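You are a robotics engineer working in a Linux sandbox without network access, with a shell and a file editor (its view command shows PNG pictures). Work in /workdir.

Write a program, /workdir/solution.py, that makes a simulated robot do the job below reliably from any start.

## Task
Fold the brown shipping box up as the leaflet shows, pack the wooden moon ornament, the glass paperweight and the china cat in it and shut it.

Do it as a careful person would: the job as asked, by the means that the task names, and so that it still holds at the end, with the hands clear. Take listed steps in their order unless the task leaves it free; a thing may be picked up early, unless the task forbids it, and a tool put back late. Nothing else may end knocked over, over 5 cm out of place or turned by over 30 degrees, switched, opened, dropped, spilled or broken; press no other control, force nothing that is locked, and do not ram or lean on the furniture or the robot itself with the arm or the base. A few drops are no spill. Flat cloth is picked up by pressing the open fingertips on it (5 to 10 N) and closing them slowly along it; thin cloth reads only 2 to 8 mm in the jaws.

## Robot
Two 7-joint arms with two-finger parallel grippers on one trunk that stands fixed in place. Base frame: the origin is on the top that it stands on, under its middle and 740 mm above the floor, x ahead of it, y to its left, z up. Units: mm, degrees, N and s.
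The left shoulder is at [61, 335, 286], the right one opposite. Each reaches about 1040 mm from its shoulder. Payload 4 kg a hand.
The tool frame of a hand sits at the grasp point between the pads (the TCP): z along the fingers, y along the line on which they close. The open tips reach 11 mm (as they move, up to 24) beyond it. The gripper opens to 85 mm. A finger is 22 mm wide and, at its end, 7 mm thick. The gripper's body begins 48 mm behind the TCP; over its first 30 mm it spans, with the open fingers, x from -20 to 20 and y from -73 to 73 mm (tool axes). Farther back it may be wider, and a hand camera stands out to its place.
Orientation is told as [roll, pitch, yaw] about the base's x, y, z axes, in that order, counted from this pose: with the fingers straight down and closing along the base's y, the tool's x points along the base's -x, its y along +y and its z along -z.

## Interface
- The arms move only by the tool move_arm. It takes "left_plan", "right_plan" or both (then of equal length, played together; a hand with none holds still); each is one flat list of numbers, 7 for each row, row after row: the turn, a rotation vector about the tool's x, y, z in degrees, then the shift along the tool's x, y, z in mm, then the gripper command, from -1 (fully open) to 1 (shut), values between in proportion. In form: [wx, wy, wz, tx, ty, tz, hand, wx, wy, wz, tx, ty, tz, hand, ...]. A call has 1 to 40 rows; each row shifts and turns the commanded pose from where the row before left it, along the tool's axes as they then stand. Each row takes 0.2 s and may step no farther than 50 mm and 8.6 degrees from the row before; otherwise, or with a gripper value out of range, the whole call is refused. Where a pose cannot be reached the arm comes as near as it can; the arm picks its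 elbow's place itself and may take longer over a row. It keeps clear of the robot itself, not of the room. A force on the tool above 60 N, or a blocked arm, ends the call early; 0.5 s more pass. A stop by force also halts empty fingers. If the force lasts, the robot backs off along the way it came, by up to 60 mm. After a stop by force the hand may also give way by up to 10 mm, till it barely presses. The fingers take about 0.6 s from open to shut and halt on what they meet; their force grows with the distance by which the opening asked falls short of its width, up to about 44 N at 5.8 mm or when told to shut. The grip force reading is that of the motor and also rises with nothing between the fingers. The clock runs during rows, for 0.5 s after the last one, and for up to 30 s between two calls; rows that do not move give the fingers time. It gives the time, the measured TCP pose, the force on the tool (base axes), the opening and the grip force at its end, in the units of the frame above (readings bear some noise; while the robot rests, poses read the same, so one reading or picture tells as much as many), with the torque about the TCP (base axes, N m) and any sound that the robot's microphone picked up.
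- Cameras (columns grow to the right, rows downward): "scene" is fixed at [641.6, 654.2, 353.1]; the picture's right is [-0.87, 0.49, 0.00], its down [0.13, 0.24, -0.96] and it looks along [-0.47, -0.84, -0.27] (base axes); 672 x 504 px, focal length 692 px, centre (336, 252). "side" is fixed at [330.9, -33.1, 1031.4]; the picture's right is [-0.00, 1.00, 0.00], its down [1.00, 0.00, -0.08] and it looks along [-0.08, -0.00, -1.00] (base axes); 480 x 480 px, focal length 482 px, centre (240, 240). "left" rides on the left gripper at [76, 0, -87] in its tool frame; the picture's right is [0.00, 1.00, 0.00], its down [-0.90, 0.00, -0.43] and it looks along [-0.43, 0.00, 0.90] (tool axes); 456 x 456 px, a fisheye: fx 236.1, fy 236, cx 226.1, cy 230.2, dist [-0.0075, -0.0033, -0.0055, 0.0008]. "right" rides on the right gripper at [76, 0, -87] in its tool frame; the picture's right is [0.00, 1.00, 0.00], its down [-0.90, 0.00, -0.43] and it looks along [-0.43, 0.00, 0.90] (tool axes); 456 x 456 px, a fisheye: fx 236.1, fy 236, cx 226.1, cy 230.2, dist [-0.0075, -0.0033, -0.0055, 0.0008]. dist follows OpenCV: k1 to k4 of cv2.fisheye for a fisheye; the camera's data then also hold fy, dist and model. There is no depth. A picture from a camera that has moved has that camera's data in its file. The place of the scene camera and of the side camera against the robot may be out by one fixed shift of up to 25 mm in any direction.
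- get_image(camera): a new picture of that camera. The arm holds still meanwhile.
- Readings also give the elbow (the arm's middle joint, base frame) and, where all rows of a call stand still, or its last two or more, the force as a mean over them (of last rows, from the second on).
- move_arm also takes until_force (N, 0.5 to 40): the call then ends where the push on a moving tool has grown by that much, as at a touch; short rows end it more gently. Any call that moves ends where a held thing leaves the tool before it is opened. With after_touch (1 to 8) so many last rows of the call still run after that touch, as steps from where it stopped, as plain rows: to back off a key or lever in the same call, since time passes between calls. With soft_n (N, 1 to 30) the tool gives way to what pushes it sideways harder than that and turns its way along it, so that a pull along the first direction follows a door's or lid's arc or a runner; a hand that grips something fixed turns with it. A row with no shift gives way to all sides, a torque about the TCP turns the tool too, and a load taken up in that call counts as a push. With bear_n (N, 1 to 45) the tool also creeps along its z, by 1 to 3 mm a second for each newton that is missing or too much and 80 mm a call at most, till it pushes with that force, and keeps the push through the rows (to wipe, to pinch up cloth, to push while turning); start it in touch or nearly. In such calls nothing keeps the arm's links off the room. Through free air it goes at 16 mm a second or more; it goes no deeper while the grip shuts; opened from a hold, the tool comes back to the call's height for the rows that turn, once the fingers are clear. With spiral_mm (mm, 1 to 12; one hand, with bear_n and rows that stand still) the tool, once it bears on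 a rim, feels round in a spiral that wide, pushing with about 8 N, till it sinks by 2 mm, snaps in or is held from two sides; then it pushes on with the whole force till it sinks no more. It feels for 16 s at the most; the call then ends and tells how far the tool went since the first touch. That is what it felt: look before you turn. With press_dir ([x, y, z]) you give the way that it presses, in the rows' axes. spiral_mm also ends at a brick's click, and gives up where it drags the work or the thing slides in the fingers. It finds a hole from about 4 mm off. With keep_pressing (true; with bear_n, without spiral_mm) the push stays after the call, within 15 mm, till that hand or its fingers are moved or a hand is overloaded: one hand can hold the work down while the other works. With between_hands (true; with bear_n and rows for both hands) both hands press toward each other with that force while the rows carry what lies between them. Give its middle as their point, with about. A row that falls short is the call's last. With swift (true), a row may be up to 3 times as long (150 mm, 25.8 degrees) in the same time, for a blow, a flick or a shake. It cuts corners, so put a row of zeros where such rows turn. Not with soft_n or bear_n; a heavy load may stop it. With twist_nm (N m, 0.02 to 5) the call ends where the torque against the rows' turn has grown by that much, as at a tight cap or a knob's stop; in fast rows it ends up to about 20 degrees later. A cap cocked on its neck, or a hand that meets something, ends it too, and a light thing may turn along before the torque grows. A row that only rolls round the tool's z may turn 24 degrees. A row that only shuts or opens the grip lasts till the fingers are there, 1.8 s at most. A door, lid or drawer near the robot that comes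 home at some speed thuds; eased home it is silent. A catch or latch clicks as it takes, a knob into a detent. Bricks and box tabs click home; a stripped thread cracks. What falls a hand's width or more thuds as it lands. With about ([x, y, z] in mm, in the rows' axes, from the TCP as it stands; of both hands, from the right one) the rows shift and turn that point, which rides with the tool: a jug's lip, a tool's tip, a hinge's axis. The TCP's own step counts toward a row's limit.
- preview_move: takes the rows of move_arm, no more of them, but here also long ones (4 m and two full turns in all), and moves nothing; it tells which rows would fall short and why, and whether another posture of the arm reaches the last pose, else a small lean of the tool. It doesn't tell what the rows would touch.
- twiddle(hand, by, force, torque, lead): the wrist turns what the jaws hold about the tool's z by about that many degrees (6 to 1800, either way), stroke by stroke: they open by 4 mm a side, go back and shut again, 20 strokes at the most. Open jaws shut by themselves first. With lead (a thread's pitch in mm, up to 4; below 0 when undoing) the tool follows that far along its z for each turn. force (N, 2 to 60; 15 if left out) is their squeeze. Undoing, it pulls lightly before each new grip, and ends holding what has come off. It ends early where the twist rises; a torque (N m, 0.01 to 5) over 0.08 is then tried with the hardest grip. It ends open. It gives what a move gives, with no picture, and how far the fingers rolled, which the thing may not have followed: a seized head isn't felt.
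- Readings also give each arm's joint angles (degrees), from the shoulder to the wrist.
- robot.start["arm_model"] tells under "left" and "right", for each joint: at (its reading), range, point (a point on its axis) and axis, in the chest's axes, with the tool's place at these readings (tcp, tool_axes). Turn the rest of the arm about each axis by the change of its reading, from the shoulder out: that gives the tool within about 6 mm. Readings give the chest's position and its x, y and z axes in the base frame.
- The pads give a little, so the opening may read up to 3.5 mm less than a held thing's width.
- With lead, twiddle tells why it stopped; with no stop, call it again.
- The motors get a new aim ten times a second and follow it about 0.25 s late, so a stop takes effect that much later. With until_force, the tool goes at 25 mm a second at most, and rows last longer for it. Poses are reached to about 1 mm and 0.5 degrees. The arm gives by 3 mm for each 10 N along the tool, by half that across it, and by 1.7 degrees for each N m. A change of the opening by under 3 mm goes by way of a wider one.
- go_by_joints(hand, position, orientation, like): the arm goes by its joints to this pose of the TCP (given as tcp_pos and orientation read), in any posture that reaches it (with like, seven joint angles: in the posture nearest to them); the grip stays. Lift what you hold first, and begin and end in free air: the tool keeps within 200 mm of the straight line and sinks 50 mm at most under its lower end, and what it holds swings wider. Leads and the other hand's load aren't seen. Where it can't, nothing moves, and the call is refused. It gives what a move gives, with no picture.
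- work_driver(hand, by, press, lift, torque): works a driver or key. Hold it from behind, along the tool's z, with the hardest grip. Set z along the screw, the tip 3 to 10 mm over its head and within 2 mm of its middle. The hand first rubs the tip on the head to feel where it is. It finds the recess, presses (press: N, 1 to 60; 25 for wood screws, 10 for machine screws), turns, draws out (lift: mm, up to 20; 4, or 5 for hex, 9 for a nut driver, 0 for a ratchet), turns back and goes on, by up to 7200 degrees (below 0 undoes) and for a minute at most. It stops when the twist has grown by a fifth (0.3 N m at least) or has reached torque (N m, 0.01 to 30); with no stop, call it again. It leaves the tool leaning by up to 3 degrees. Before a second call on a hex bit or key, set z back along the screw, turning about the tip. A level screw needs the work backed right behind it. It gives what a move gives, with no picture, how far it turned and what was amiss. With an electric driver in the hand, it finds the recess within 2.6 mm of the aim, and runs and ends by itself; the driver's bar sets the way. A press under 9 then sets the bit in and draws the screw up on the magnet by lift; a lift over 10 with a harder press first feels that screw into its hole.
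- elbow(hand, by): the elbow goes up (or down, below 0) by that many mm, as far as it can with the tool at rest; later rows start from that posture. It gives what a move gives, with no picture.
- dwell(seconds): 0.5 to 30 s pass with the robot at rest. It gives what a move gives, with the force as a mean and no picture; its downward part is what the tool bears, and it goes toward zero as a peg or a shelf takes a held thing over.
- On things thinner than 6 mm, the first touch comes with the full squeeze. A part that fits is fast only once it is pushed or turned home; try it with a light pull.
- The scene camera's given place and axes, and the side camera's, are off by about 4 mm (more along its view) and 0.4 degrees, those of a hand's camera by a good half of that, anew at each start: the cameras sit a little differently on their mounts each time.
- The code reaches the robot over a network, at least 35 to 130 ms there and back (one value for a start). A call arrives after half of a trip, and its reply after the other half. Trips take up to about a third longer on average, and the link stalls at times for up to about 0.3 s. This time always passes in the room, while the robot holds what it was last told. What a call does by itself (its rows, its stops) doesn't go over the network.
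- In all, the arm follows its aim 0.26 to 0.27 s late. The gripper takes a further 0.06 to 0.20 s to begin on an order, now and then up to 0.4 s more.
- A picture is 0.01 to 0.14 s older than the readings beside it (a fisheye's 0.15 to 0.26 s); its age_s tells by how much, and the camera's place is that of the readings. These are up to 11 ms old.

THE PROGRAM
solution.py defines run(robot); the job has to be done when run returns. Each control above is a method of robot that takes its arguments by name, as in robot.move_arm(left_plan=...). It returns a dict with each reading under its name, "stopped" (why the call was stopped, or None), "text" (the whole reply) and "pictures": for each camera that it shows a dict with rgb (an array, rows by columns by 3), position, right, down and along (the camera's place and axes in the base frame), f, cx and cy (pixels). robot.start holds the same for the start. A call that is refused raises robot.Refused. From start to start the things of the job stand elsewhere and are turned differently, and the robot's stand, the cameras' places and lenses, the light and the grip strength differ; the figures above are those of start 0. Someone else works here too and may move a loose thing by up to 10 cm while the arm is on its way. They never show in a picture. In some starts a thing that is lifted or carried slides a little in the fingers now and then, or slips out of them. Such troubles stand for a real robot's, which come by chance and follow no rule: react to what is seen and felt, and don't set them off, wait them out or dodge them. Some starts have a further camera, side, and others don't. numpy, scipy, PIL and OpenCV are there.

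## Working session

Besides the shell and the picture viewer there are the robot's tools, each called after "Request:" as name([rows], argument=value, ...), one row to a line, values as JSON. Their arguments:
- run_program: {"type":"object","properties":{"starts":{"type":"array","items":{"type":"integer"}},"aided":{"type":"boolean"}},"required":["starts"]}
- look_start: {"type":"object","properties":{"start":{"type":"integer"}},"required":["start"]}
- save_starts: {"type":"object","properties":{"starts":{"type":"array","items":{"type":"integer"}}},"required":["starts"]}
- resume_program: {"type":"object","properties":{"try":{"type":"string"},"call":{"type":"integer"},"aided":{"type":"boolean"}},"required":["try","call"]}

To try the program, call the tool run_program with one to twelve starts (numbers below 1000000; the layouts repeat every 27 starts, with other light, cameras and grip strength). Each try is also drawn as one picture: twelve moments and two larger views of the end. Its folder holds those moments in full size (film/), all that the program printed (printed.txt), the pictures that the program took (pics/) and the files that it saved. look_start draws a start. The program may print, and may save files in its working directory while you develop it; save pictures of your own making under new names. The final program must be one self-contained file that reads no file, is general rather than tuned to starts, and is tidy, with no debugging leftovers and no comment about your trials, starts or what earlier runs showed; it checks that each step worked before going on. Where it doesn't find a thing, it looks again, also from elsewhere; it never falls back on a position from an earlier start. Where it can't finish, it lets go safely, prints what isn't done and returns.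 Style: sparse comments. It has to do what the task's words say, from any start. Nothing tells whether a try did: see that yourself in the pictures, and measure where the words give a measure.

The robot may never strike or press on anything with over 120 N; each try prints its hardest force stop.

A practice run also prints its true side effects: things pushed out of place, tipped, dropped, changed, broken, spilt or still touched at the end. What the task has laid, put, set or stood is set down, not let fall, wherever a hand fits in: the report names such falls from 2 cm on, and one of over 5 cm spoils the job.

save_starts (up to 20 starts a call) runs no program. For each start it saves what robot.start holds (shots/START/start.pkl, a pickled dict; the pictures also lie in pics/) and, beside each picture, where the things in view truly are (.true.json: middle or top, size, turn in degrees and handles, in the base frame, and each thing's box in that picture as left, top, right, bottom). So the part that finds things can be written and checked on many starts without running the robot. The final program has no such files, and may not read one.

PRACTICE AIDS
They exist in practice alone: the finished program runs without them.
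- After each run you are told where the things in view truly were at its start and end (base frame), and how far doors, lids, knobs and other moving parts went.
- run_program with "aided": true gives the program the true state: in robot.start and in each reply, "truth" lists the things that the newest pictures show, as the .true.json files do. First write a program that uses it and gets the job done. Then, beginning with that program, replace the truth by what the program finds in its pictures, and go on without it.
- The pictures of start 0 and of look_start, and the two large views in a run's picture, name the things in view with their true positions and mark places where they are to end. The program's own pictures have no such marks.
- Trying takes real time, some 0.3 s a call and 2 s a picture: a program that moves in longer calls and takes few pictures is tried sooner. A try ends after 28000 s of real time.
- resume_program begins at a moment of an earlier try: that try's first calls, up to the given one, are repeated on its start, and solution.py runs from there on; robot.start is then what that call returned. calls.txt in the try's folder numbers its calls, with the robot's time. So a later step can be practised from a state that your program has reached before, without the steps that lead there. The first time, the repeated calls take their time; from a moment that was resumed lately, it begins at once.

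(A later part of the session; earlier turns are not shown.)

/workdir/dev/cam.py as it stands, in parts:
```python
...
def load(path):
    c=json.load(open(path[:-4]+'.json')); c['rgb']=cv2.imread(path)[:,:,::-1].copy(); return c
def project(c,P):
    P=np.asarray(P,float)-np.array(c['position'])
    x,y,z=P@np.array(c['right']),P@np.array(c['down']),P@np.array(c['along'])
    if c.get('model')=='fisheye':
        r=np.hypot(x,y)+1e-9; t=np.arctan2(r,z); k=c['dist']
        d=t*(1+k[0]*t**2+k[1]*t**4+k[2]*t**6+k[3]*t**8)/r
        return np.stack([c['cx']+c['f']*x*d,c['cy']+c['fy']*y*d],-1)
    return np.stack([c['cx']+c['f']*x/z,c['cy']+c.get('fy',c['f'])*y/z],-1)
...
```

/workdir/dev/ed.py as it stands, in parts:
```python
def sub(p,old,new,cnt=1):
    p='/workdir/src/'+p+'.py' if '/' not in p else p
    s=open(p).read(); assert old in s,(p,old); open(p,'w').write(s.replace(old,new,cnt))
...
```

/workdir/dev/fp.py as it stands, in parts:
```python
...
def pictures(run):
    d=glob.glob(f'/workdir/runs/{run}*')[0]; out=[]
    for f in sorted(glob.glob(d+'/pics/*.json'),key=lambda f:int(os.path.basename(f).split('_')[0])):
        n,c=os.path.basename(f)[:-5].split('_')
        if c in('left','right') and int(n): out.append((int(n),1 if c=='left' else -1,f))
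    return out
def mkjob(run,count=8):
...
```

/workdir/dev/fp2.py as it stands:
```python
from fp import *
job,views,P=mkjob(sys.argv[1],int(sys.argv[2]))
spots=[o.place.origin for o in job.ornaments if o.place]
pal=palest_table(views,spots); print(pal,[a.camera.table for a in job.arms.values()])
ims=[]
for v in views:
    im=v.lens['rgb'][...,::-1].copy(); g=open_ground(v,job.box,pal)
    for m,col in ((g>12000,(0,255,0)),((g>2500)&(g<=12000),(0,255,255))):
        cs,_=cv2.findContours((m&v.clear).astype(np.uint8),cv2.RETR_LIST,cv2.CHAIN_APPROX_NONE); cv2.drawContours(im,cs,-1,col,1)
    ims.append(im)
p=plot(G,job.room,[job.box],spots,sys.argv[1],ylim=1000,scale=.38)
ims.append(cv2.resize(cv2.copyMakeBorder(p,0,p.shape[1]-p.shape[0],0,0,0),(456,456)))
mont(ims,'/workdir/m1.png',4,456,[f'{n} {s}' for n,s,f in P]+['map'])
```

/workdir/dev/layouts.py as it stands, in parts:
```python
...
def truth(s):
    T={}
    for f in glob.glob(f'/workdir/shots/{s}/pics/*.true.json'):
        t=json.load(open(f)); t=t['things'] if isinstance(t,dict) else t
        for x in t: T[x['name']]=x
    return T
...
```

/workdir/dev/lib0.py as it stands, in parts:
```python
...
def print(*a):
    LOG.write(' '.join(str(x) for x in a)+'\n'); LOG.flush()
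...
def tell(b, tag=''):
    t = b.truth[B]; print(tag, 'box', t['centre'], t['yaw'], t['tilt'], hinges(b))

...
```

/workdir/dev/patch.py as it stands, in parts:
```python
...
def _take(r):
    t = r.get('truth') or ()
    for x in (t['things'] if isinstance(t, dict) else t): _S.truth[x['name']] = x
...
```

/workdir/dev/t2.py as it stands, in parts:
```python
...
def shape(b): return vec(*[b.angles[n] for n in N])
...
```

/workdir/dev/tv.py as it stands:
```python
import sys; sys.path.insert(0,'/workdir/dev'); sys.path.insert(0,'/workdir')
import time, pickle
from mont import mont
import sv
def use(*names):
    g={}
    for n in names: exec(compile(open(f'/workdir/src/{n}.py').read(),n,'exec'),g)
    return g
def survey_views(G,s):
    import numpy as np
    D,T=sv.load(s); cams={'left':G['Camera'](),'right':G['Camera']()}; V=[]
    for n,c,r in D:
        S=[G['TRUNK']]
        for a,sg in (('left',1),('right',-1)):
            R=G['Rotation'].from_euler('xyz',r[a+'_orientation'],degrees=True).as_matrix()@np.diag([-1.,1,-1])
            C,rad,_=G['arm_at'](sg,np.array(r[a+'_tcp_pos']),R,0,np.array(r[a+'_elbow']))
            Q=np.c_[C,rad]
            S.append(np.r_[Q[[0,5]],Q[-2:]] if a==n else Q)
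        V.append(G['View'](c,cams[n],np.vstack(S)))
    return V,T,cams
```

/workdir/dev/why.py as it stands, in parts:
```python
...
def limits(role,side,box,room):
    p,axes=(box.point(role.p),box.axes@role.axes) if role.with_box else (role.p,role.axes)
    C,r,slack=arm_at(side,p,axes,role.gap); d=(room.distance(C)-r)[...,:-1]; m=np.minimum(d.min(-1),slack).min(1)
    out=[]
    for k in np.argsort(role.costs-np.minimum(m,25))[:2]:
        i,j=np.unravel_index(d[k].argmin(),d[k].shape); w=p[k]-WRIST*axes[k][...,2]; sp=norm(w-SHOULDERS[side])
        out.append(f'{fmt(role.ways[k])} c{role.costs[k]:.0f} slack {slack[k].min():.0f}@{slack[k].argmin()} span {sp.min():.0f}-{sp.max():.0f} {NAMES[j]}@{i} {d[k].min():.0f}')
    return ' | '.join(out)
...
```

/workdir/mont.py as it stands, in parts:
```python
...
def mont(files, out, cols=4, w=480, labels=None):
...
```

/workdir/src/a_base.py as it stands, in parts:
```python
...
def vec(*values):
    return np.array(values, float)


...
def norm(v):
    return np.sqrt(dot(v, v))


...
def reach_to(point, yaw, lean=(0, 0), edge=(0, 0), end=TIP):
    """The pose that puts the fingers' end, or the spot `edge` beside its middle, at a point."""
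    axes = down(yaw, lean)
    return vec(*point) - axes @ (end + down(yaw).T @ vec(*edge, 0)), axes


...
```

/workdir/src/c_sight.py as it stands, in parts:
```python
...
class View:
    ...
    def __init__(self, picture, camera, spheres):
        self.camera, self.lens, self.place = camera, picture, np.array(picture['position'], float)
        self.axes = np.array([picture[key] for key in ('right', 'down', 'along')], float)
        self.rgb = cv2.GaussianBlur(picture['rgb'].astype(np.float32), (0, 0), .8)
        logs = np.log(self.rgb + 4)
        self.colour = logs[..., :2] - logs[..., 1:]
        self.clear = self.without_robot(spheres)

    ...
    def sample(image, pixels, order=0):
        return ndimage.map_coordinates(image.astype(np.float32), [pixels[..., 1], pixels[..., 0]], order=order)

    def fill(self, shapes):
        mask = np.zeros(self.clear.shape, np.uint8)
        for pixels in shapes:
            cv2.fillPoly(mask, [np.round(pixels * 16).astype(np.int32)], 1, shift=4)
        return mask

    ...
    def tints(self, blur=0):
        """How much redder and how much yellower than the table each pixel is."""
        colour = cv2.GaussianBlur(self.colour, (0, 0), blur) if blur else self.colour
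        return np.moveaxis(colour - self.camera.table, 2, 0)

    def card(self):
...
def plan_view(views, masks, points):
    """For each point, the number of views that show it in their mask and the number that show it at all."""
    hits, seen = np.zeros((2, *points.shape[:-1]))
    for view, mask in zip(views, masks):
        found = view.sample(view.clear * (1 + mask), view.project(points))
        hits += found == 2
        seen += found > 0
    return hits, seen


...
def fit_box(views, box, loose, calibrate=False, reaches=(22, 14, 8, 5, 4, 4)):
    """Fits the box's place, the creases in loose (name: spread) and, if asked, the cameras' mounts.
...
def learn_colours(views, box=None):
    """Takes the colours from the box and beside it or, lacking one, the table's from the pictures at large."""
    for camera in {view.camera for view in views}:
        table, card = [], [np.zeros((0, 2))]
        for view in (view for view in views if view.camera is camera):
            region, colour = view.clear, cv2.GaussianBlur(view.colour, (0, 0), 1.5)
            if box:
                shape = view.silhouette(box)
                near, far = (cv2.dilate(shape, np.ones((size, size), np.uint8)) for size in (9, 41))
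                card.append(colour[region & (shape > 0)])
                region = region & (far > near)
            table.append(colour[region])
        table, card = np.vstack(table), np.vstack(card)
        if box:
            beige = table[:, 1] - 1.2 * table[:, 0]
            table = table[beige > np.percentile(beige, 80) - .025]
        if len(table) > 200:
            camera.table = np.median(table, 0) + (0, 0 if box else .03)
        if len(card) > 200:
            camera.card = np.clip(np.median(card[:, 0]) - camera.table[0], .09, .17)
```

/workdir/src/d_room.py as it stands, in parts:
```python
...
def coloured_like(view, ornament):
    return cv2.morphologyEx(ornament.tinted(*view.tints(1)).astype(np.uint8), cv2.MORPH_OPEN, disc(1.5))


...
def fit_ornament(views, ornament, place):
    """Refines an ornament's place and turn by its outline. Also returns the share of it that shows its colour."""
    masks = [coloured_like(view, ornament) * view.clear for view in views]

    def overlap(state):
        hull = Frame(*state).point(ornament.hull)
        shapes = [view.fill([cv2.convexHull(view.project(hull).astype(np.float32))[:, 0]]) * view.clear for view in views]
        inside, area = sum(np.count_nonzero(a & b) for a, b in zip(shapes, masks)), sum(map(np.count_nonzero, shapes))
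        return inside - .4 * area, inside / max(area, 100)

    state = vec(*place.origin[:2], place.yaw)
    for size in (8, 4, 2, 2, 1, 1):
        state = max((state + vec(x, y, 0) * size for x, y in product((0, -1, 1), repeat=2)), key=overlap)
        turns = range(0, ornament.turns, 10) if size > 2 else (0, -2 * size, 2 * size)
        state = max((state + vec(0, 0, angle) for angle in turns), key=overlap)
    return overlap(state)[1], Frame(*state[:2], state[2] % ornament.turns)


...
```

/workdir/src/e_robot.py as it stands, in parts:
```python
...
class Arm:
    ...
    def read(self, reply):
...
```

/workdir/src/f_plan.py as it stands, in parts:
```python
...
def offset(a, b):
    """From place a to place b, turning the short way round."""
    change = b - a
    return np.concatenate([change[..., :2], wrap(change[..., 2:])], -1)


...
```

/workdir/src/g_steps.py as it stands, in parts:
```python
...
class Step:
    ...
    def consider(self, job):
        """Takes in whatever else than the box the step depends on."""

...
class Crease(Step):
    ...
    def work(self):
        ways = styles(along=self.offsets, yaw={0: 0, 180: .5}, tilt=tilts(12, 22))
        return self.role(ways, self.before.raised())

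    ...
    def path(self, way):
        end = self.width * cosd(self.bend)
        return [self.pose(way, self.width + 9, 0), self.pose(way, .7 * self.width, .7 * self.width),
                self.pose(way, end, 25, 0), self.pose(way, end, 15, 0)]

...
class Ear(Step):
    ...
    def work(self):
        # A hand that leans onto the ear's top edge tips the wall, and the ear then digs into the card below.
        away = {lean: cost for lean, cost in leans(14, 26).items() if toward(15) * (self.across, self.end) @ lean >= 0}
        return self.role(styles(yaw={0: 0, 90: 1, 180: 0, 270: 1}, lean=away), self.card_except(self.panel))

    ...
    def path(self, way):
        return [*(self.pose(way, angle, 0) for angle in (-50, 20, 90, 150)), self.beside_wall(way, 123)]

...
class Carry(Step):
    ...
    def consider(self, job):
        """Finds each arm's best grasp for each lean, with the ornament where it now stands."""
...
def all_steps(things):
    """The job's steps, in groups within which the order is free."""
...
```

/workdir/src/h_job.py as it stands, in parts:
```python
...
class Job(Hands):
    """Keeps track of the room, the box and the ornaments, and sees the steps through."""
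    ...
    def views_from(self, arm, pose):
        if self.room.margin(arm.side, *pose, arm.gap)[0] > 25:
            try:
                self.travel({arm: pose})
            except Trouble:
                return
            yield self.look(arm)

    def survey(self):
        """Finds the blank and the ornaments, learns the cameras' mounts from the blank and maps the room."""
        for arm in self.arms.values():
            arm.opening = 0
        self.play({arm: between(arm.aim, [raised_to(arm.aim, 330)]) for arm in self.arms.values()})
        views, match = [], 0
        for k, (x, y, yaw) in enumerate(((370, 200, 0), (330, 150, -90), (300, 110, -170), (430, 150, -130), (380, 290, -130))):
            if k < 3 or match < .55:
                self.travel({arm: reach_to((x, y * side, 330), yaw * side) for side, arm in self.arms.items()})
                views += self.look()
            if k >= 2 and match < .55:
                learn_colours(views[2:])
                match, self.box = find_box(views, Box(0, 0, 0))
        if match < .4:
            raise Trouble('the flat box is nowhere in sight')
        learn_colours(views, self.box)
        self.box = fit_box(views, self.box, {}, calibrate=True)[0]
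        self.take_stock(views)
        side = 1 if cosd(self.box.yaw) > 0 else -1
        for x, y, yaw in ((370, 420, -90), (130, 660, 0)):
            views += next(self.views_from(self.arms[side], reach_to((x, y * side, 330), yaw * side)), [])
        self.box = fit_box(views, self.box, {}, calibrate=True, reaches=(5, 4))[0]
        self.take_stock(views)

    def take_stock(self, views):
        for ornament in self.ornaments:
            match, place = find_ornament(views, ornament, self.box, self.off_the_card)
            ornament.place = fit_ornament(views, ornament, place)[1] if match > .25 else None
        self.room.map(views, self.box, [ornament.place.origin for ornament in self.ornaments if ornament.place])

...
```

View /workdir/m1.png

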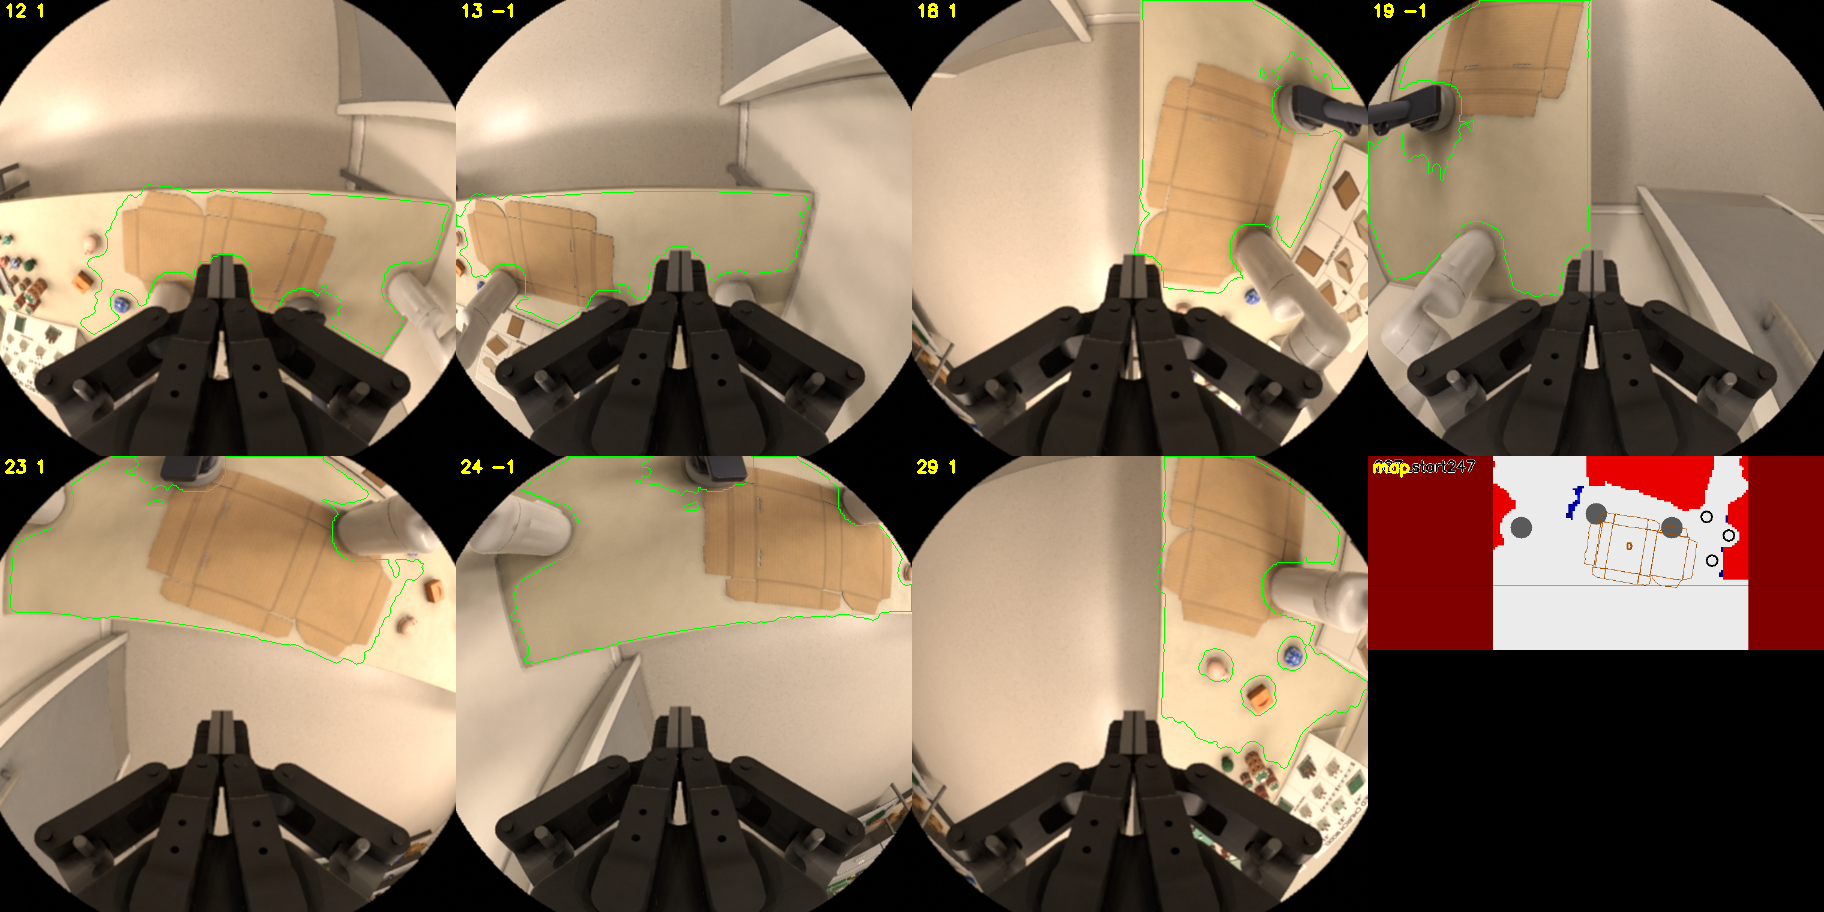

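```bash
cd /workdir/dev; cat > fp3.py <<'EOF'
from fp import *
job,views,P=mkjob('087_start247',7)
for k,pts in ((0,[(20,212),(50,220),(60,250),(90,215),(110,230),(75,305),(380,220),(30,345),(60,120)]),(4,[(440,200),(430,170),(380,200),(400,160)]),(6,[(270,280),(290,310),(270,330),(300,240),(400,260),(420,295),(235,250),(180,270)])):
    v=views[k]; r,y=v.tints(1.5)
    for x,yy in pts: print(k,(x,yy),v.rgb[yy,x].round(),round(float(r[yy,x]),3),round(float(y[yy,x]),3))
EOF
python3 fp3.py; cd ..; for d in runs/*; do n=$(ls $d/pics 2>/dev/null | wc -l); echo -n "$(basename $d):$n "; done | fold -w 200
```

```text
0 (20, 212) [255. 255. 209.] -0.148 -0.045
0 (50, 220) [255. 245. 197.] -0.109 -0.025
0 (60, 250) [255. 237. 189.] -0.079 -0.017
0 (90, 215) [255. 229. 183.] -0.048 -0.019
0 (110, 230) [255. 229. 182.] -0.043 -0.017
0 (75, 305) [255. 231. 182.] -0.05 -0.008
0 (380, 220) [197. 169. 130.] 0.004 0.017
0 (30, 345) [254. 250. 220.] -0.125 -0.108
0 (60, 120) [255. 255. 227.] -0.149 -0.129
4 (440, 200) [255. 249. 205.] -0.129 -0.047
4 (430, 170) [255. 244. 198.] -0.106 -0.037
4 (380, 200) [255. 234. 189.] -0.06 -0.029
4 (400, 160) [218. 188. 150.] 0.004 -0.017
6 (270, 280) [254. 231. 188.] -0.056 -0.035
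6 (290, 310) [45. 34. 26.] 0.08 0.021
6 (270, 330) [10.  6.  4.] 0.197 -0.046
6 (300, 240) [255. 225. 180.] -0.027 -0.023
6 (400, 260) [251. 218. 172.] -0.01 -0.004
6 (420, 295) [252. 237. 203.] -0.095 -0.091
6 (235, 250) [178. 153. 127.] -0.003 -0.059
6 (180, 270) [252. 222. 191.] -0.028 -0.089
004_start6:0 005_start2:0 005_start8:0 006_start26:0 007_start26:0 008_start26:0 009_start26:0 010_start26:0 011_start26:0 012_start26:0 013_start26:0 014_start26:0 015_start26:0 016_start26:0 017_sta
rt17:0 018_start17:0 019_start17:0 020_start17:0 021_start17:0 022_start17:0 023_start17:0 024_start17:0 025_start17:0 026_start17:0 027_start17:0 028_start17:0 029_start17:0 030_start17:0 031_start17
:0 032_start17:0 033_start17:0 034_start17:0 035_start17:0 036_start17:0 037_start17:0 038_start17:0 039_start17:0 040_start17:0 041_start17:0 042_start17:0 043_start17:0 044_start17:0 045_start17:0 0
46_start16:0 046_start19:0 046_start2:0 046_start21:0 046_start23:0 046_start8:0 047_start17:0 048_start29:0 048_start33:0 048_start35:0 048_start37:0 048_start38:0 048_start40:0 048_start43:0 048_sta
rt46:0 048_start48:0 048_start50:0 049_start40:0 049_start48:0 050_start40:0 050_start48:0 051_start48:0 052_start17:0 052_start48:0 054_start48:0 055_start48:0 056_start48:0 057_start48:0 058_start17
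:0 059_start17:0 060_start17:0 061_start48:0 062_start48:0 063_start48:0 064_start48:0 065_start29:0 065_start43:0 065_start46:0 065_start48:0 066_start29:0 067_start46:0 068_start54:0 068_start56:0 0
68_start57:0 068_start62:0 068_start70:0 068_start77:0 069_start57:0 069_start62:0 069_start71:0 069_start74:0 069_start75:0 069_start77:0 070_start55:0 070_start59:0 070_start62:0 070_start73:0 070_s
tart74:0 070_start77:0 071_start54:0 072_start54:0 073_start58:0 073_start59:0 073_start60:0 073_start62:0 073_start73:0 073_start77:0 074_start58:0 075_start58:0 075_start61:0 075_start63:0 075_start
64:0 075_start65:0 075_start66:0 075_start67:0 075_start73:0 075_start77:0 076_start64:0 076_start68:0 076_start69:0 076_start72:0 076_start76:0 076_start78:0 076_start79:0 076_start80:0 076_start81:0
 076_start82:0 076_start83:0 076_start84:0 077_start85:0 077_start86:0 077_start87:0 077_start88:0 077_start89:0 077_start90:0 077_start91:0 077_start92:0 077_start93:0 077_start94:0 077_start95:0 077
_start96:0 078_start13:0 079_start1:0 080_start93:0 081_start87:0 082_start110:0 082_start111:0 082_start113:0 082_start114:0 082_start116:0 082_start118:0 082_start120:0 082_start123:0 082_start125:0
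 082_start127:0 082_start129:0 082_start131:0 083_start135:0 083_start137:0 083_start138:0 083_start140:0 083_start143:0 083_start145:0 083_start147:0 083_start152:0 083_start154:0 083_start155:0 083_
start156:0 083_start158:0 084_start163:320 084_start166:288 084_start168:342 084_start169:390 084_start171:280 084_start173:394 084_start175:304 084_start176:292 084_start177:336 084_start178:288 084_
start180:308 084_start184:288 085_start213:172 085_start214:184 085_start215:182 085_start216:192 085_start217:184 085_start218:180 085_start219:180 085_start220:184 085_start221:174 085_start222:180 
085_start223:164 085_start224:172 086_start240:320 086_start241:356 087_start242:288 087_start243:296 087_start244:296 087_start245:312 087_start246:360 087_start247:286 087_start248:300 087_start249:
352 087_start250:388 087_start251:382 
```

```bash
cd /workdir/dev; cat > fp4.py <<'EOF'
from fp import *
rows=[]
for d in sorted(glob.glob('/workdir/runs/08[4-9]*')):
    r=os.path.basename(d); P=pictures(r)
    fr=[(cv2.imread(f[:-4]+'png')[...,2]>=253).mean() for n,s,f in P[:8]+P[8::4]]
    rows.append((max(fr[:8]),max(fr),r))
for a in sorted(rows,reverse=True)[:14]: print('%.3f %.3f %s'%a)
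EOF
python3 fp4.py; cd ..; for r in 068 069 070 073 075 076 077 082 083; do ls runs/${r}_*/look*.pkl 2>/dev/null | wc -l; done; cat dev/lk.py; cat dev/ed.py
```

```text
0.153 0.181 084_start163
0.105 0.105 087_start247
0.090 0.090 084_start175
0.062 0.143 086_start240
0.039 0.039 085_start213
0.038 0.078 084_start168
0.032 0.032 084_start184
0.028 0.028 084_start171
0.027 0.087 087_start251
0.026 0.026 087_start243
0.026 0.026 085_start219
0.022 0.022 085_start217
0.022 0.090 086_start241
0.021 0.021 084_start180
438
434
450
449
808
994
1000
1058
1040
"""python3 lk.py RUN call call ... : looks with the true (green) and believed (red) box"""
from tv import *
import numpy as np, cv2, glob
G=use('a_base','b_model','c_sight','d_room'); globals().update(G)
B='brown shipping box'
LONG={'side+':'right side','side-':'left side','front ear+':'right front ear','front ear-':'left front ear','back ear+':'right back ear','back ear-':'left back ear','front':'front wall','rim':'wall top','inner':'inner wall','back':'back wall','lid':'lid','flap':'lid flap','wing+':'right lid wing','wing-':'left lid wing'}
def true_box(T):
    if B not in T: return None
    return Box(*T[B]['centre'][:2],T[B]['yaw'],{k:T.get(B+' '+n,{}).get('now',0) for k,n in LONG.items()})
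def load(run,call):
    D=pickle.load(open(glob.glob(f'/workdir/runs/{run}*/look{int(call):03d}.pkl')[0],'rb')); V=[]
    for pic,name,mount,table,clear in D['pics']:
        pic=dict(pic,rgb=cv2.imdecode(pic['rgb'],1)); c=Camera(); c.mount,c.table,c.card=mount,table[:2],[*table,.125][2]
        v=View(pic,c,np.array([[0,0,-9000,1.]])); v.clear=np.unpackbits(clear)[:v.clear.size].reshape(v.clear.shape)>0; v.name=name; V.append(v)
    return V,true_box(D['truth']),D['box'] and Box(*D['box'][0],D['box'][1]),D
def draw(v,boxes=(),k=2):
    im=cv2.resize(v.lens['rgb'][...,::-1],None,fx=k,fy=k,interpolation=cv2.INTER_CUBIC).copy()
    for b,c in boxes:
        if b:
            for o in b.outlines().values():
                for p in v.project(o): cv2.circle(im,tuple(int(x) for x in (p+.5)*k),1,c,-1)
    return im
if __name__=='__main__':
    ims=[];L=[]
    for c in sys.argv[2:]:
        plain=c.endswith('p'); c=c.rstrip('p'); V,t,b,D=load(sys.argv[1],c)
        for v in V: ims.append(draw(v,[] if plain else [(t,(0,255,0)),(b,(0,0,255))])); L.append(f'{c} {v.name}')
    mont(ims,'/workdir/m1.png',min(len(ims),4) if len(ims)!=6 else 3,600 if len(ims) in(3,6) else 470 if len(ims)>2 else 900,L)
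def sub(p,old,new,cnt=1):
    p='/workdir/src/'+p+'.py' if '/' not in p else p
    s=open(p).read(); assert old in s,(p,old); open(p,'w').write(s.replace(old,new,cnt))
def span(p,a,b,new):
    p='/workdir/src/'+p+'.py' if '/' not in p else p
    s=open(p).read(); i=s.index(a); j=s.index(b,i) if b else len(s); open(p,'w').write(s[:i]+new+s[j:])
```

```bash
cd /workdir; cp -r src dev/src_v1; cat > dev/e.py <<'EOF'
from ed import *
sub('c_sight','''        self.colour = logs[..., :2] - logs[..., 1:]
''','''        self.colour, self.clipped = logs[..., :2] - logs[..., 1:], self.rgb > 250
''')
sub('c_sight','''        """How much redder and how much yellower than the table each pixel is."""
        colour = cv2.GaussianBlur(self.colour, (0, 0), blur) if blur else self.colour
        return np.moveaxis(colour - self.camera.table, 2, 0)
''','''        """How much redder and how much yellower than the table each pixel is. In glare the red reads too low."""
        colour = cv2.GaussianBlur(self.colour, (0, 0), blur) if blur else self.colour
        red, yellow = np.moveaxis(colour - self.camera.table, 2, 0)
        return np.where(self.clipped[..., 0], np.maximum(red, -.015), red), yellow
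''')
sub('c_sight','''            region, colour = view.clear, cv2''','''            region, colour = view.clear & ~view.clipped.any(2), cv2''')
sub('c_sight','''    """For each point, the number of views that show it in their mask and the number that show it at all."""
    hits, seen = np.zeros((2, *points.shape[:-1]))
    for view, mask in zip(views, masks):
        found = view.sample(view.clear * (1 + mask), view.project(points))
''','''    """For each point, the number of views that show it in their mask and the number that can tell."""
    hits, seen = np.zeros((2, *points.shape[:-1]))
    for view, mask in zip(views, masks):
        found = view.sample(view.clear * np.where(mask, 2, ~view.clipped[..., 1]), view.project(points))
''')
sub('h_job','''            views += next(self.views_from(self.arms[side], reach_to((x, y * side, 330), yaw * side)), [])
        self.box = fit_box(views, self.box, {}, calibrate=True, reaches=(5, 4))[0]
        self.take_stock(views)
''','''            views += next(self.views_from(self.arms[side], reach_to((x, y * side, 330), yaw * side)), [])
            self.box = fit_box(views, self.box, {}, calibrate=True, reaches=(5, 4))[0]
            self.take_stock(views)
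''')
EOF
cd dev; python3 e.py; cat > svy.py <<'EOF'


def run(robot):
    _take(robot.start)
    job = Job(robot)
    try:
        job.survey()
        groups = all_steps(job.ornaments)
        out = []
        for step in sum(groups, []):
            if isinstance(step, Pack):
                step.consider(job)
                t = _S.truth.get(step.ornament.name)
                out.append((step.ornament.place and t and round(norm(step.ornament.place.origin[:2] - t['centre'][:2])), round(max(np.max(v) for v in step.work.limits.values()))))
        t = _S.truth[_B]
        print('box', np.round(offset(job.box.place, vec(*t['centre'][:2], t['yaw'])), 1), 'front', job.room.front, out, 'looks', _S.looks)
    except Trouble as t:
        print('TROUBLE', t)
EOF
cat > fp5.py <<'EOF'
from fp import *
ims=[];L=[]
for r in '084_start163','086_start240','084_start175','086_start241','087_start251','084_start168':
    P=pictures(r); fr=[(cv2.imread(f[:-4]+'png')[...,2]>=253).mean() for n,s,f in P]
    for k in [np.argmax(fr[:8]),8+np.argmax(fr[8:])]:
        im=cv2.imread(P[k][2][:-4]+'png'); cs,_=cv2.findContours((cv2.GaussianBlur(im,(0,0),1)[...,2]>250).astype(np.uint8),cv2.RETR_LIST,cv2.CHAIN_APPROX_NONE); cv2.drawContours(im,cs,-1,(255,0,0),1)
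        ims.append(im); L.append(f'{r} {P[k][0]}')
mont(ims,'/workdir/m1.png',4,400,L)
EOF
python3 fp5.py; cp ../m1.png ../m2.png; python3 fp2.py 087_start247 7
```

```text
-0.034 [array([0.14970633, 0.24079908]), array([0.1272243 , 0.20826334])]
```

View /workdir/m2.png

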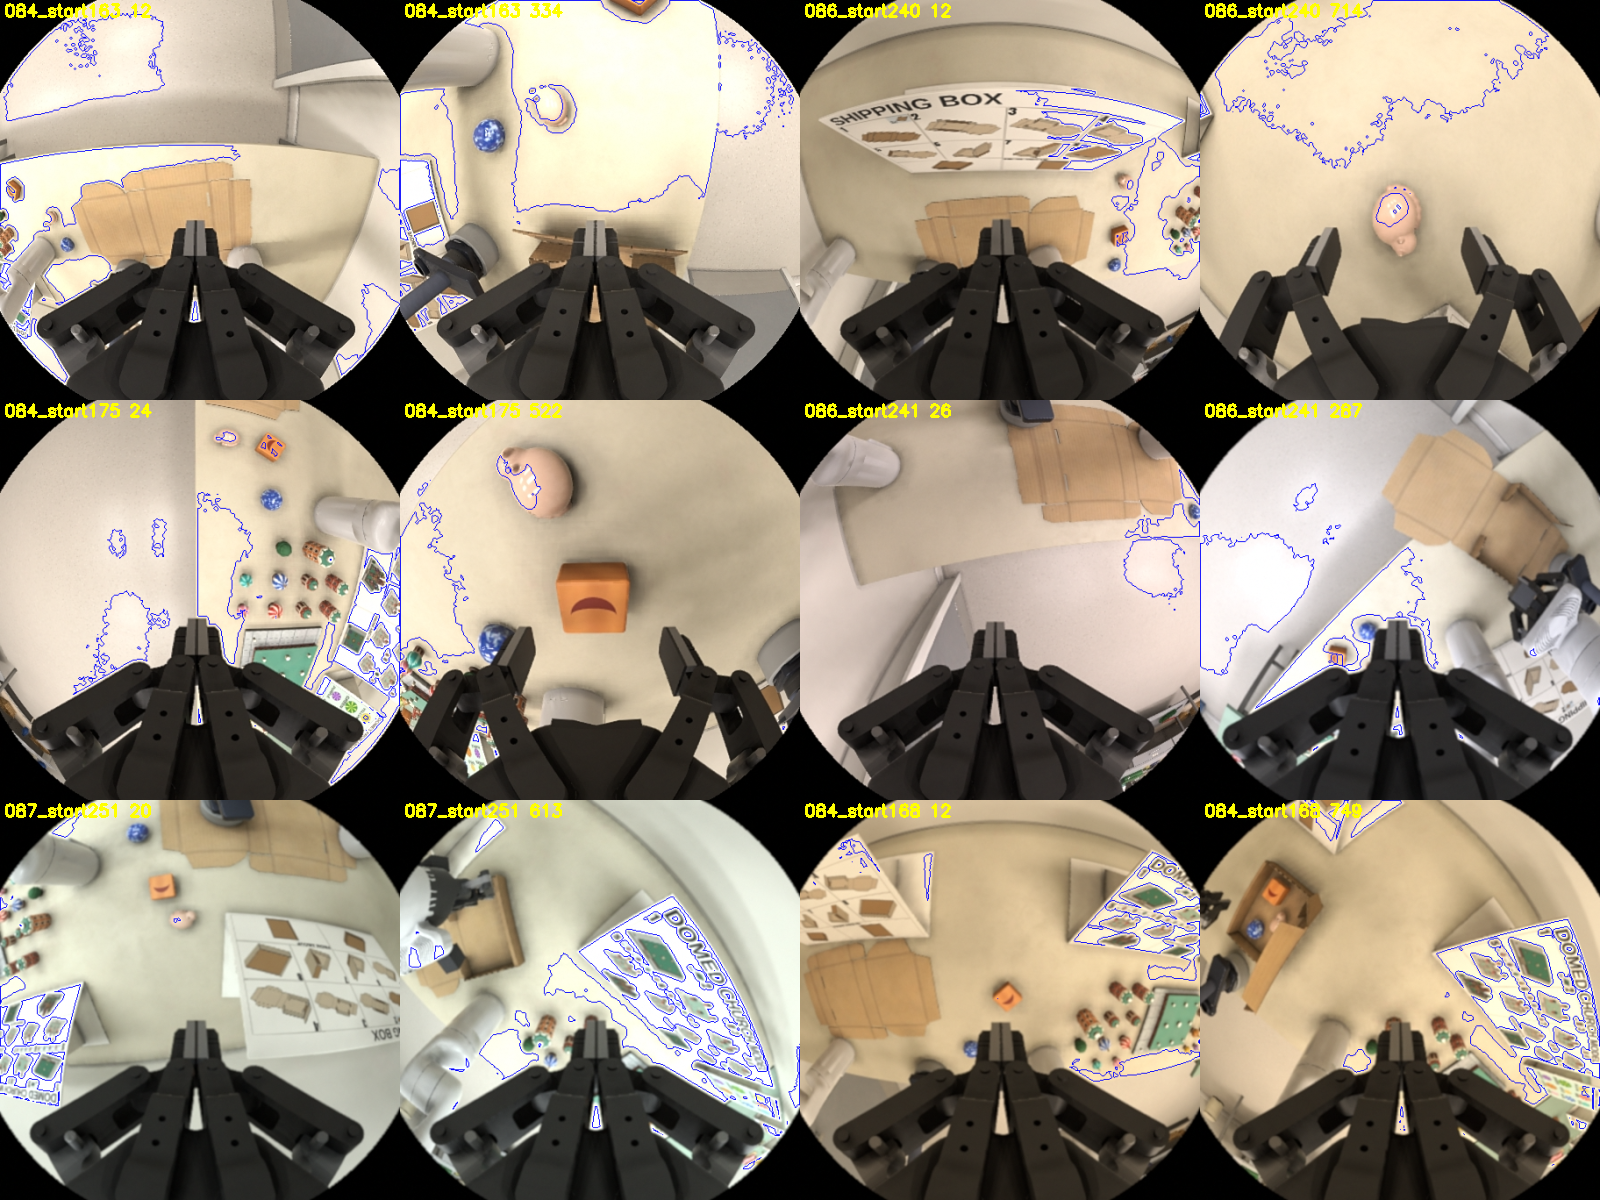

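View /workdir/m1.png

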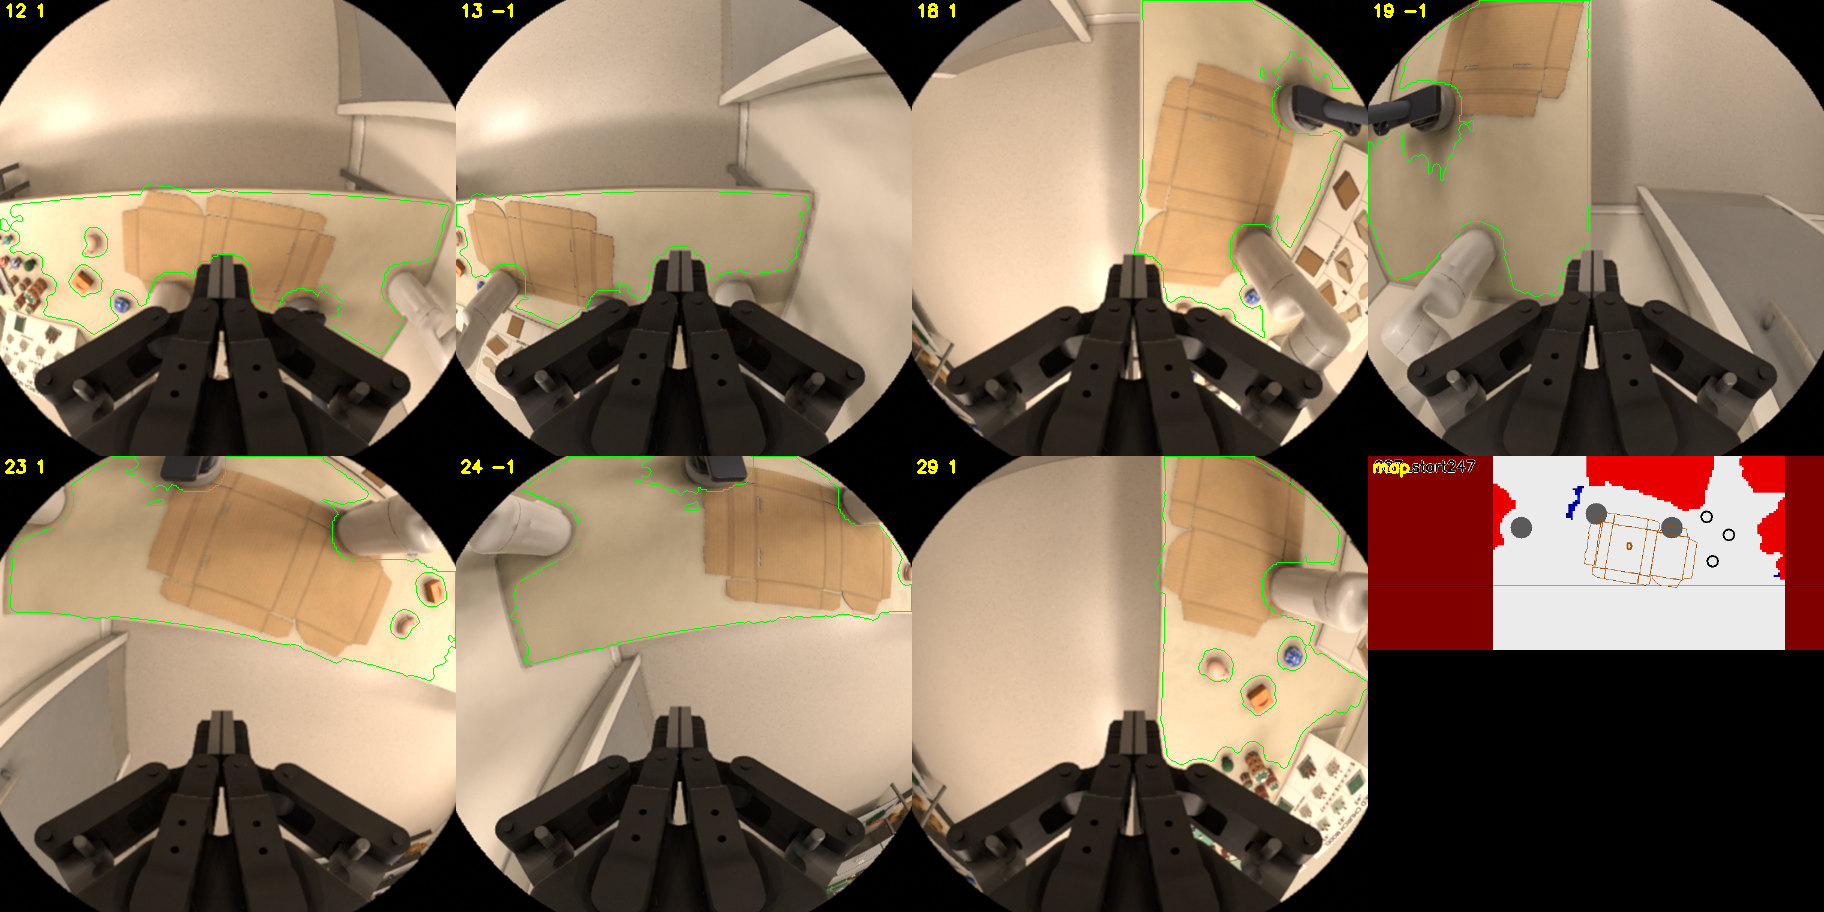

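```bash
cd /workdir; cat > dev/e.py <<'EOF'
from ed import *
sub('c_sight','''self.colour, self.clipped = logs[..., :2] - logs[..., 1:], self.rgb > 250''','''self.colour, self.glare = logs[..., :2] - logs[..., 1:], self.rgb.max(2) > 250''')
sub('c_sight','np.where(self.clipped[..., 0], np','np.where(self.glare, np')
sub('c_sight','view.clear & ~view.clipped.any(2)','view.clear & ~view.glare')
sub('c_sight','np.where(mask, 2, ~view.clipped[..., 1])','np.where(mask, 2, ~view.glare)')
sub('d_room','''    masks = [coloured_like(view, ornament) * view.clear for view in views]
''','''    masks = [coloured_like(view, ornament) * view.clear for view in views]
    telling = [mask | view.clear & ~view.glare for view, mask in zip(views, masks)]
''')
sub('d_room','''        shapes = [view.fill([cv2.convexHull(view.project(hull).astype(np.float32))[:, 0]]) * view.clear for view in views]
''','''        shapes = [view.fill([cv2.convexHull(view.project(hull).astype(np.float32))[:, 0]]) * part
                  for view, part in zip(views, telling)]
''')
EOF
cd dev; python3 e.py; cat > cmp.py <<'EOF'
import sys,glob,re,pickle,cv2,numpy as np
def use(d):
    g={}
    for n in('a_base','b_model','c_sight','d_room'): exec(compile(open(f'{d}/{n}.py').read(),n,'exec'),g)
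    return g
GS=[use('/workdir/dev/src_v1'),use('/workdir/src')]
rows=[]
for d in sorted(glob.glob('/workdir/runs/08[234]*')+glob.glob('/workdir/runs/07[67]*')):
    for m in re.finditer(r'#(\d+) \d+s sight name=(.*?) share=(\S+) place=(.*?) TRUE \[(.*?)\] (\S+)',open(d+'/log.txt').read()):
        try: D=pickle.load(open(f'{d}/look{int(m[1]):03d}.pkl','rb'))
        except Exception: continue
        t=np.array(eval(m[5])); out=[]
        for G in GS:
            V=[]
            for pic,name,mount,table,clear in D['pics']:
                pic=dict(pic,rgb=cv2.imdecode(pic['rgb'],1)); c=G['Camera'](); c.mount,c.table,c.card=mount,table[:2],table[2]
                v=G['View'](pic,c,np.array([[0,0,-9000,1.]])); v.clear=np.unpackbits(clear)[:v.clear.size].reshape(v.clear.shape)>0; V.append(v)
            if G is GS[0] and max((v.rgb.max(2)>250).mean() for v in V)<.002: break
            o=[o for o in G['ornaments']() if o.name==m[2]][0]
            s,p=G['fit_ornament'](V,o,G['Frame'](t[0]+6,t[1]-5,0)); out+=[s,np.hypot(*(p.origin[:2]-t[:2])),abs(G['wrap']((p.yaw-float(m[6]))*360/o.turns))*o.turns/360]
        if out: rows.append((out,d[-12:],m[1],m[2]))
for n in 'moon','glass','cat':
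    A=np.array([r[0] for r in rows if n in r[3]]); print(n,len(A),'mean',A.mean(0).round(2),'max',A.max(0).round(1),'min',A.min(0).round(2))
for r in sorted(rows,key=lambda r:-abs(r[0][1]-r[0][4]))[:8]: print(np.round(r[0],2),*r[1:])
EOF
time python3 cmp.py
```

```text
moon 47 mean [0.87 2.31 1.72 0.88 2.33 1.64] max [ 1.   5.1 13.   1.   5.1  9. ] min [0.41 0.   0.   0.7  0.   0.  ]
glass 45 mean [0.89 3.91 2.51 0.89 3.99 2.64] max [ 1.  10.2  5.   1.  10.2  5. ] min [0.7  1.   0.   0.71 1.   0.  ]
cat 57 mean [ 0.89  2.14 10.28  0.92  2.09 10.18] max [ 1.   5.1 28.   1.   5.  28. ] min [0.59 0.   0.   0.86 0.   0.  ]
[0.41 2.   1.   0.7  3.61 1.  ] /077_start94 540 wooden moon ornament
[0.93 3.61 2.   0.94 5.   4.  ] 083_start154 735 glass paperweight
[0.92 2.24 2.   0.93 3.61 4.  ] 083_start154 733 glass paperweight
[0.88 5.1  3.   0.89 6.32 5.  ] 082_start118 718 glass paperweight
[ 0.84  1.   17.    0.88  0.   17.  ] 082_start111 42 china cat
[ 0.8   5.1  15.    0.88  4.12  5.  ] 084_start163 616 china cat
[ 0.75  3.61 13.    0.8   2.83  9.  ] 082_start114 506 wooden moon ornament
[0.79 2.83 0.   0.94 2.24 0.  ] 082_start120 653 china cat
real	1m7.140s
user	0m55.553s
sys	0m2.851s
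```

Request:
save_starts(starts=[300,301,302,303,304,305,306,307,308,309,310,311,312,313,314,315,316,317,318,319])

```text
shots/300: start.pkl, pics/000_scene.true.json, pics/000_right.true.json, pics/000_left.true.json, pics/000_side.true.json
shots/301: start.pkl, pics/000_scene.true.json, pics/000_right.true.json, pics/000_left.true.json, pics/000_side.true.json
shots/302: start.pkl, pics/000_scene.true.json, pics/000_right.true.json, pics/000_left.true.json, pics/000_side.true.json
shots/303: start.pkl, pics/000_scene.true.json, pics/000_right.true.json, pics/000_left.true.json, pics/000_side.true.json
shots/304: start.pkl, pics/000_scene.true.json, pics/000_right.true.json, pics/000_left.true.json, pics/000_side.true.json
shots/305: start.pkl, pics/000_scene.true.json, pics/000_right.true.json, pics/000_left.true.json, pics/000_side.true.json
shots/306: start.pkl, pics/000_scene.true.json, pics/000_right.true.json, pics/000_left.true.json, pics/000_side.true.json
shots/307: start.pkl, pics/000_scene.true.json, pics/000_right.true.json, pics/000_left.true.json, pics/000_side.true.json
shots/308: start.pkl, pics/000_scene.true.json, pics/000_right.true.json, pics/000_left.true.json, pics/000_side.true.json
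shots/309: start.pkl, pics/000_scene.true.json, pics/000_right.true.json, pics/000_left.true.json, pics/000_side.true.json
shots/310: start.pkl, pics/000_scene.true.json, pics/000_right.true.json, pics/000_left.true.json, pics/000_side.true.json
shots/311: start.pkl, pics/000_scene.true.json, pics/000_right.true.json, pics/000_left.true.json, pics/000_side.true.json
shots/312: start.pkl, pics/000_scene.true.json, pics/000_right.true.json, pics/000_left.true.json, pics/000_side.true.json
shots/313: start.pkl, pics/000_scene.true.json, pics/000_right.true.json, pics/000_left.true.json, pics/000_side.true.json
shots/314: start.pkl, pics/000_scene.true.json, pics/000_right.true.json, pics/000_left.true.json, pics/000_side.true.json
shots/315: start.pkl, pics/000_scene.true.json, pics/000_right.true.json, pics/000_left.true.json, pics/000_side.true.json
shots/316: start.pkl, pics/000_scene.true.json, pics/000_right.true.json, pics/000_left.true.json, pics/000_side.true.json
shots/317: start.pkl, pics/000_scene.true.json, pics/000_right.true.json, pics/000_left.true.json, pics/000_side.true.json
shots/318: start.pkl, pics/000_scene.true.json, pics/000_right.true.json, pics/000_left.true.json, pics/000_side.true.json
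shots/319: start.pkl, pics/000_scene.true.json, pics/000_right.true.json, pics/000_left.true.json, pics/000_side.true.json
```

```bash
ls /workdir/shots/300 /workdir/shots/300/pics
```

```text
/workdir/shots/300:
pics
start.pkl

/workdir/shots/300/pics:
000_left.json
000_left.png
000_left.true.json
000_right.json
000_right.png
000_right.true.json
000_scene.json
000_scene.png
000_scene.true.json
000_side.json
000_side.png
000_side.true.json
```

Request:
save_starts(starts=[320,321,322,323,324,325,326,327,328,329,330,331,332,333,334,335,336,337,338,339])

```text
shots/320: start.pkl, pics/000_scene.true.json, pics/000_right.true.json, pics/000_left.true.json, pics/000_side.true.json
shots/321: start.pkl, pics/000_scene.true.json, pics/000_right.true.json, pics/000_left.true.json, pics/000_side.true.json
shots/322: start.pkl, pics/000_scene.true.json, pics/000_right.true.json, pics/000_left.true.json, pics/000_side.true.json
shots/323: start.pkl, pics/000_scene.true.json, pics/000_right.true.json, pics/000_left.true.json, pics/000_side.true.json
shots/324: start.pkl, pics/000_scene.true.json, pics/000_right.true.json, pics/000_left.true.json, pics/000_side.true.json
shots/325: start.pkl, pics/000_scene.true.json, pics/000_right.true.json, pics/000_left.true.json, pics/000_side.true.json
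shots/326: start.pkl, pics/000_scene.true.json, pics/000_right.true.json, pics/000_left.true.json, pics/000_side.true.json
shots/327: start.pkl, pics/000_scene.true.json, pics/000_right.true.json, pics/000_left.true.json, pics/000_side.true.json
shots/328: start.pkl, pics/000_scene.true.json, pics/000_right.true.json, pics/000_left.true.json, pics/000_side.true.json
shots/329: start.pkl, pics/000_scene.true.json, pics/000_right.true.json, pics/000_left.true.json, pics/000_side.true.json
shots/330: start.pkl, pics/000_scene.true.json, pics/000_right.true.json, pics/000_left.true.json, pics/000_side.true.json
shots/331: start.pkl, pics/000_scene.true.json, pics/000_right.true.json, pics/000_left.true.json, pics/000_side.true.json
shots/332: start.pkl, pics/000_scene.true.json, pics/000_right.true.json, pics/000_left.true.json, pics/000_side.true.json
shots/333: start.pkl, pics/000_scene.true.json, pics/000_right.true.json, pics/000_left.true.json, pics/000_side.true.json
shots/334: start.pkl, pics/000_scene.true.json, pics/000_right.true.json, pics/000_left.true.json, pics/000_side.true.json
shots/335: start.pkl, pics/000_scene.true.json, pics/000_right.true.json, pics/000_left.true.json, pics/000_side.true.json
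shots/336: start.pkl, pics/000_scene.true.json, pics/000_right.true.json, pics/000_left.true.json, pics/000_side.true.json
shots/337: start.pkl, pics/000_scene.true.json, pics/000_right.true.json, pics/000_left.true.json, pics/000_side.true.json
shots/338: start.pkl, pics/000_scene.true.json, pics/000_right.true.json, pics/000_left.true.json, pics/000_side.true.json
shots/339: start.pkl, pics/000_scene.true.json, pics/000_right.true.json, pics/000_left.true.json, pics/000_side.true.json
```

Request:
save_starts(starts=[340,341,342,343,344,345,346,347,348,349,350,351,352,353,354,355,356,357,358,359])

```text
shots/340: start.pkl, pics/000_scene.true.json, pics/000_right.true.json, pics/000_left.true.json, pics/000_side.true.json
shots/341: start.pkl, pics/000_scene.true.json, pics/000_right.true.json, pics/000_left.true.json, pics/000_side.true.json
shots/342: start.pkl, pics/000_scene.true.json, pics/000_right.true.json, pics/000_left.true.json, pics/000_side.true.json
shots/343: start.pkl, pics/000_scene.true.json, pics/000_right.true.json, pics/000_left.true.json, pics/000_side.true.json
shots/344: start.pkl, pics/000_scene.true.json, pics/000_right.true.json, pics/000_left.true.json, pics/000_side.true.json
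shots/345: start.pkl, pics/000_scene.true.json, pics/000_right.true.json, pics/000_left.true.json, pics/000_side.true.json
shots/346: start.pkl, pics/000_scene.true.json, pics/000_right.true.json, pics/000_left.true.json, pics/000_side.true.json
shots/347: start.pkl, pics/000_scene.true.json, pics/000_right.true.json, pics/000_left.true.json, pics/000_side.true.json
shots/348: start.pkl, pics/000_scene.true.json, pics/000_right.true.json, pics/000_left.true.json, pics/000_side.true.json
shots/349: start.pkl, pics/000_scene.true.json, pics/000_right.true.json, pics/000_left.true.json, pics/000_side.true.json
shots/350: start.pkl, pics/000_scene.true.json, pics/000_right.true.json, pics/000_left.true.json, pics/000_side.true.json
shots/351: start.pkl, pics/000_scene.true.json, pics/000_right.true.json, pics/000_left.true.json, pics/000_side.true.json
shots/352: start.pkl, pics/000_scene.true.json, pics/000_right.true.json, pics/000_left.true.json, pics/000_side.true.json
shots/353: start.pkl, pics/000_scene.true.json, pics/000_right.true.json, pics/000_left.true.json, pics/000_side.true.json
shots/354: start.pkl, pics/000_scene.true.json, pics/000_right.true.json, pics/000_left.true.json, pics/000_side.true.json
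shots/355: start.pkl, pics/000_scene.true.json, pics/000_right.true.json, pics/000_left.true.json, pics/000_side.true.json
shots/356: start.pkl, pics/000_scene.true.json, pics/000_right.true.json, pics/000_left.true.json, pics/000_side.true.json
shots/357: start.pkl, pics/000_scene.true.json, pics/000_right.true.json, pics/000_left.true.json, pics/000_side.true.json
shots/358: start.pkl, pics/000_scene.true.json, pics/000_right.true.json, pics/000_left.true.json, pics/000_side.true.json
shots/359: start.pkl, pics/000_scene.true.json, pics/000_right.true.json, pics/000_left.true.json, pics/000_side.true.json
```

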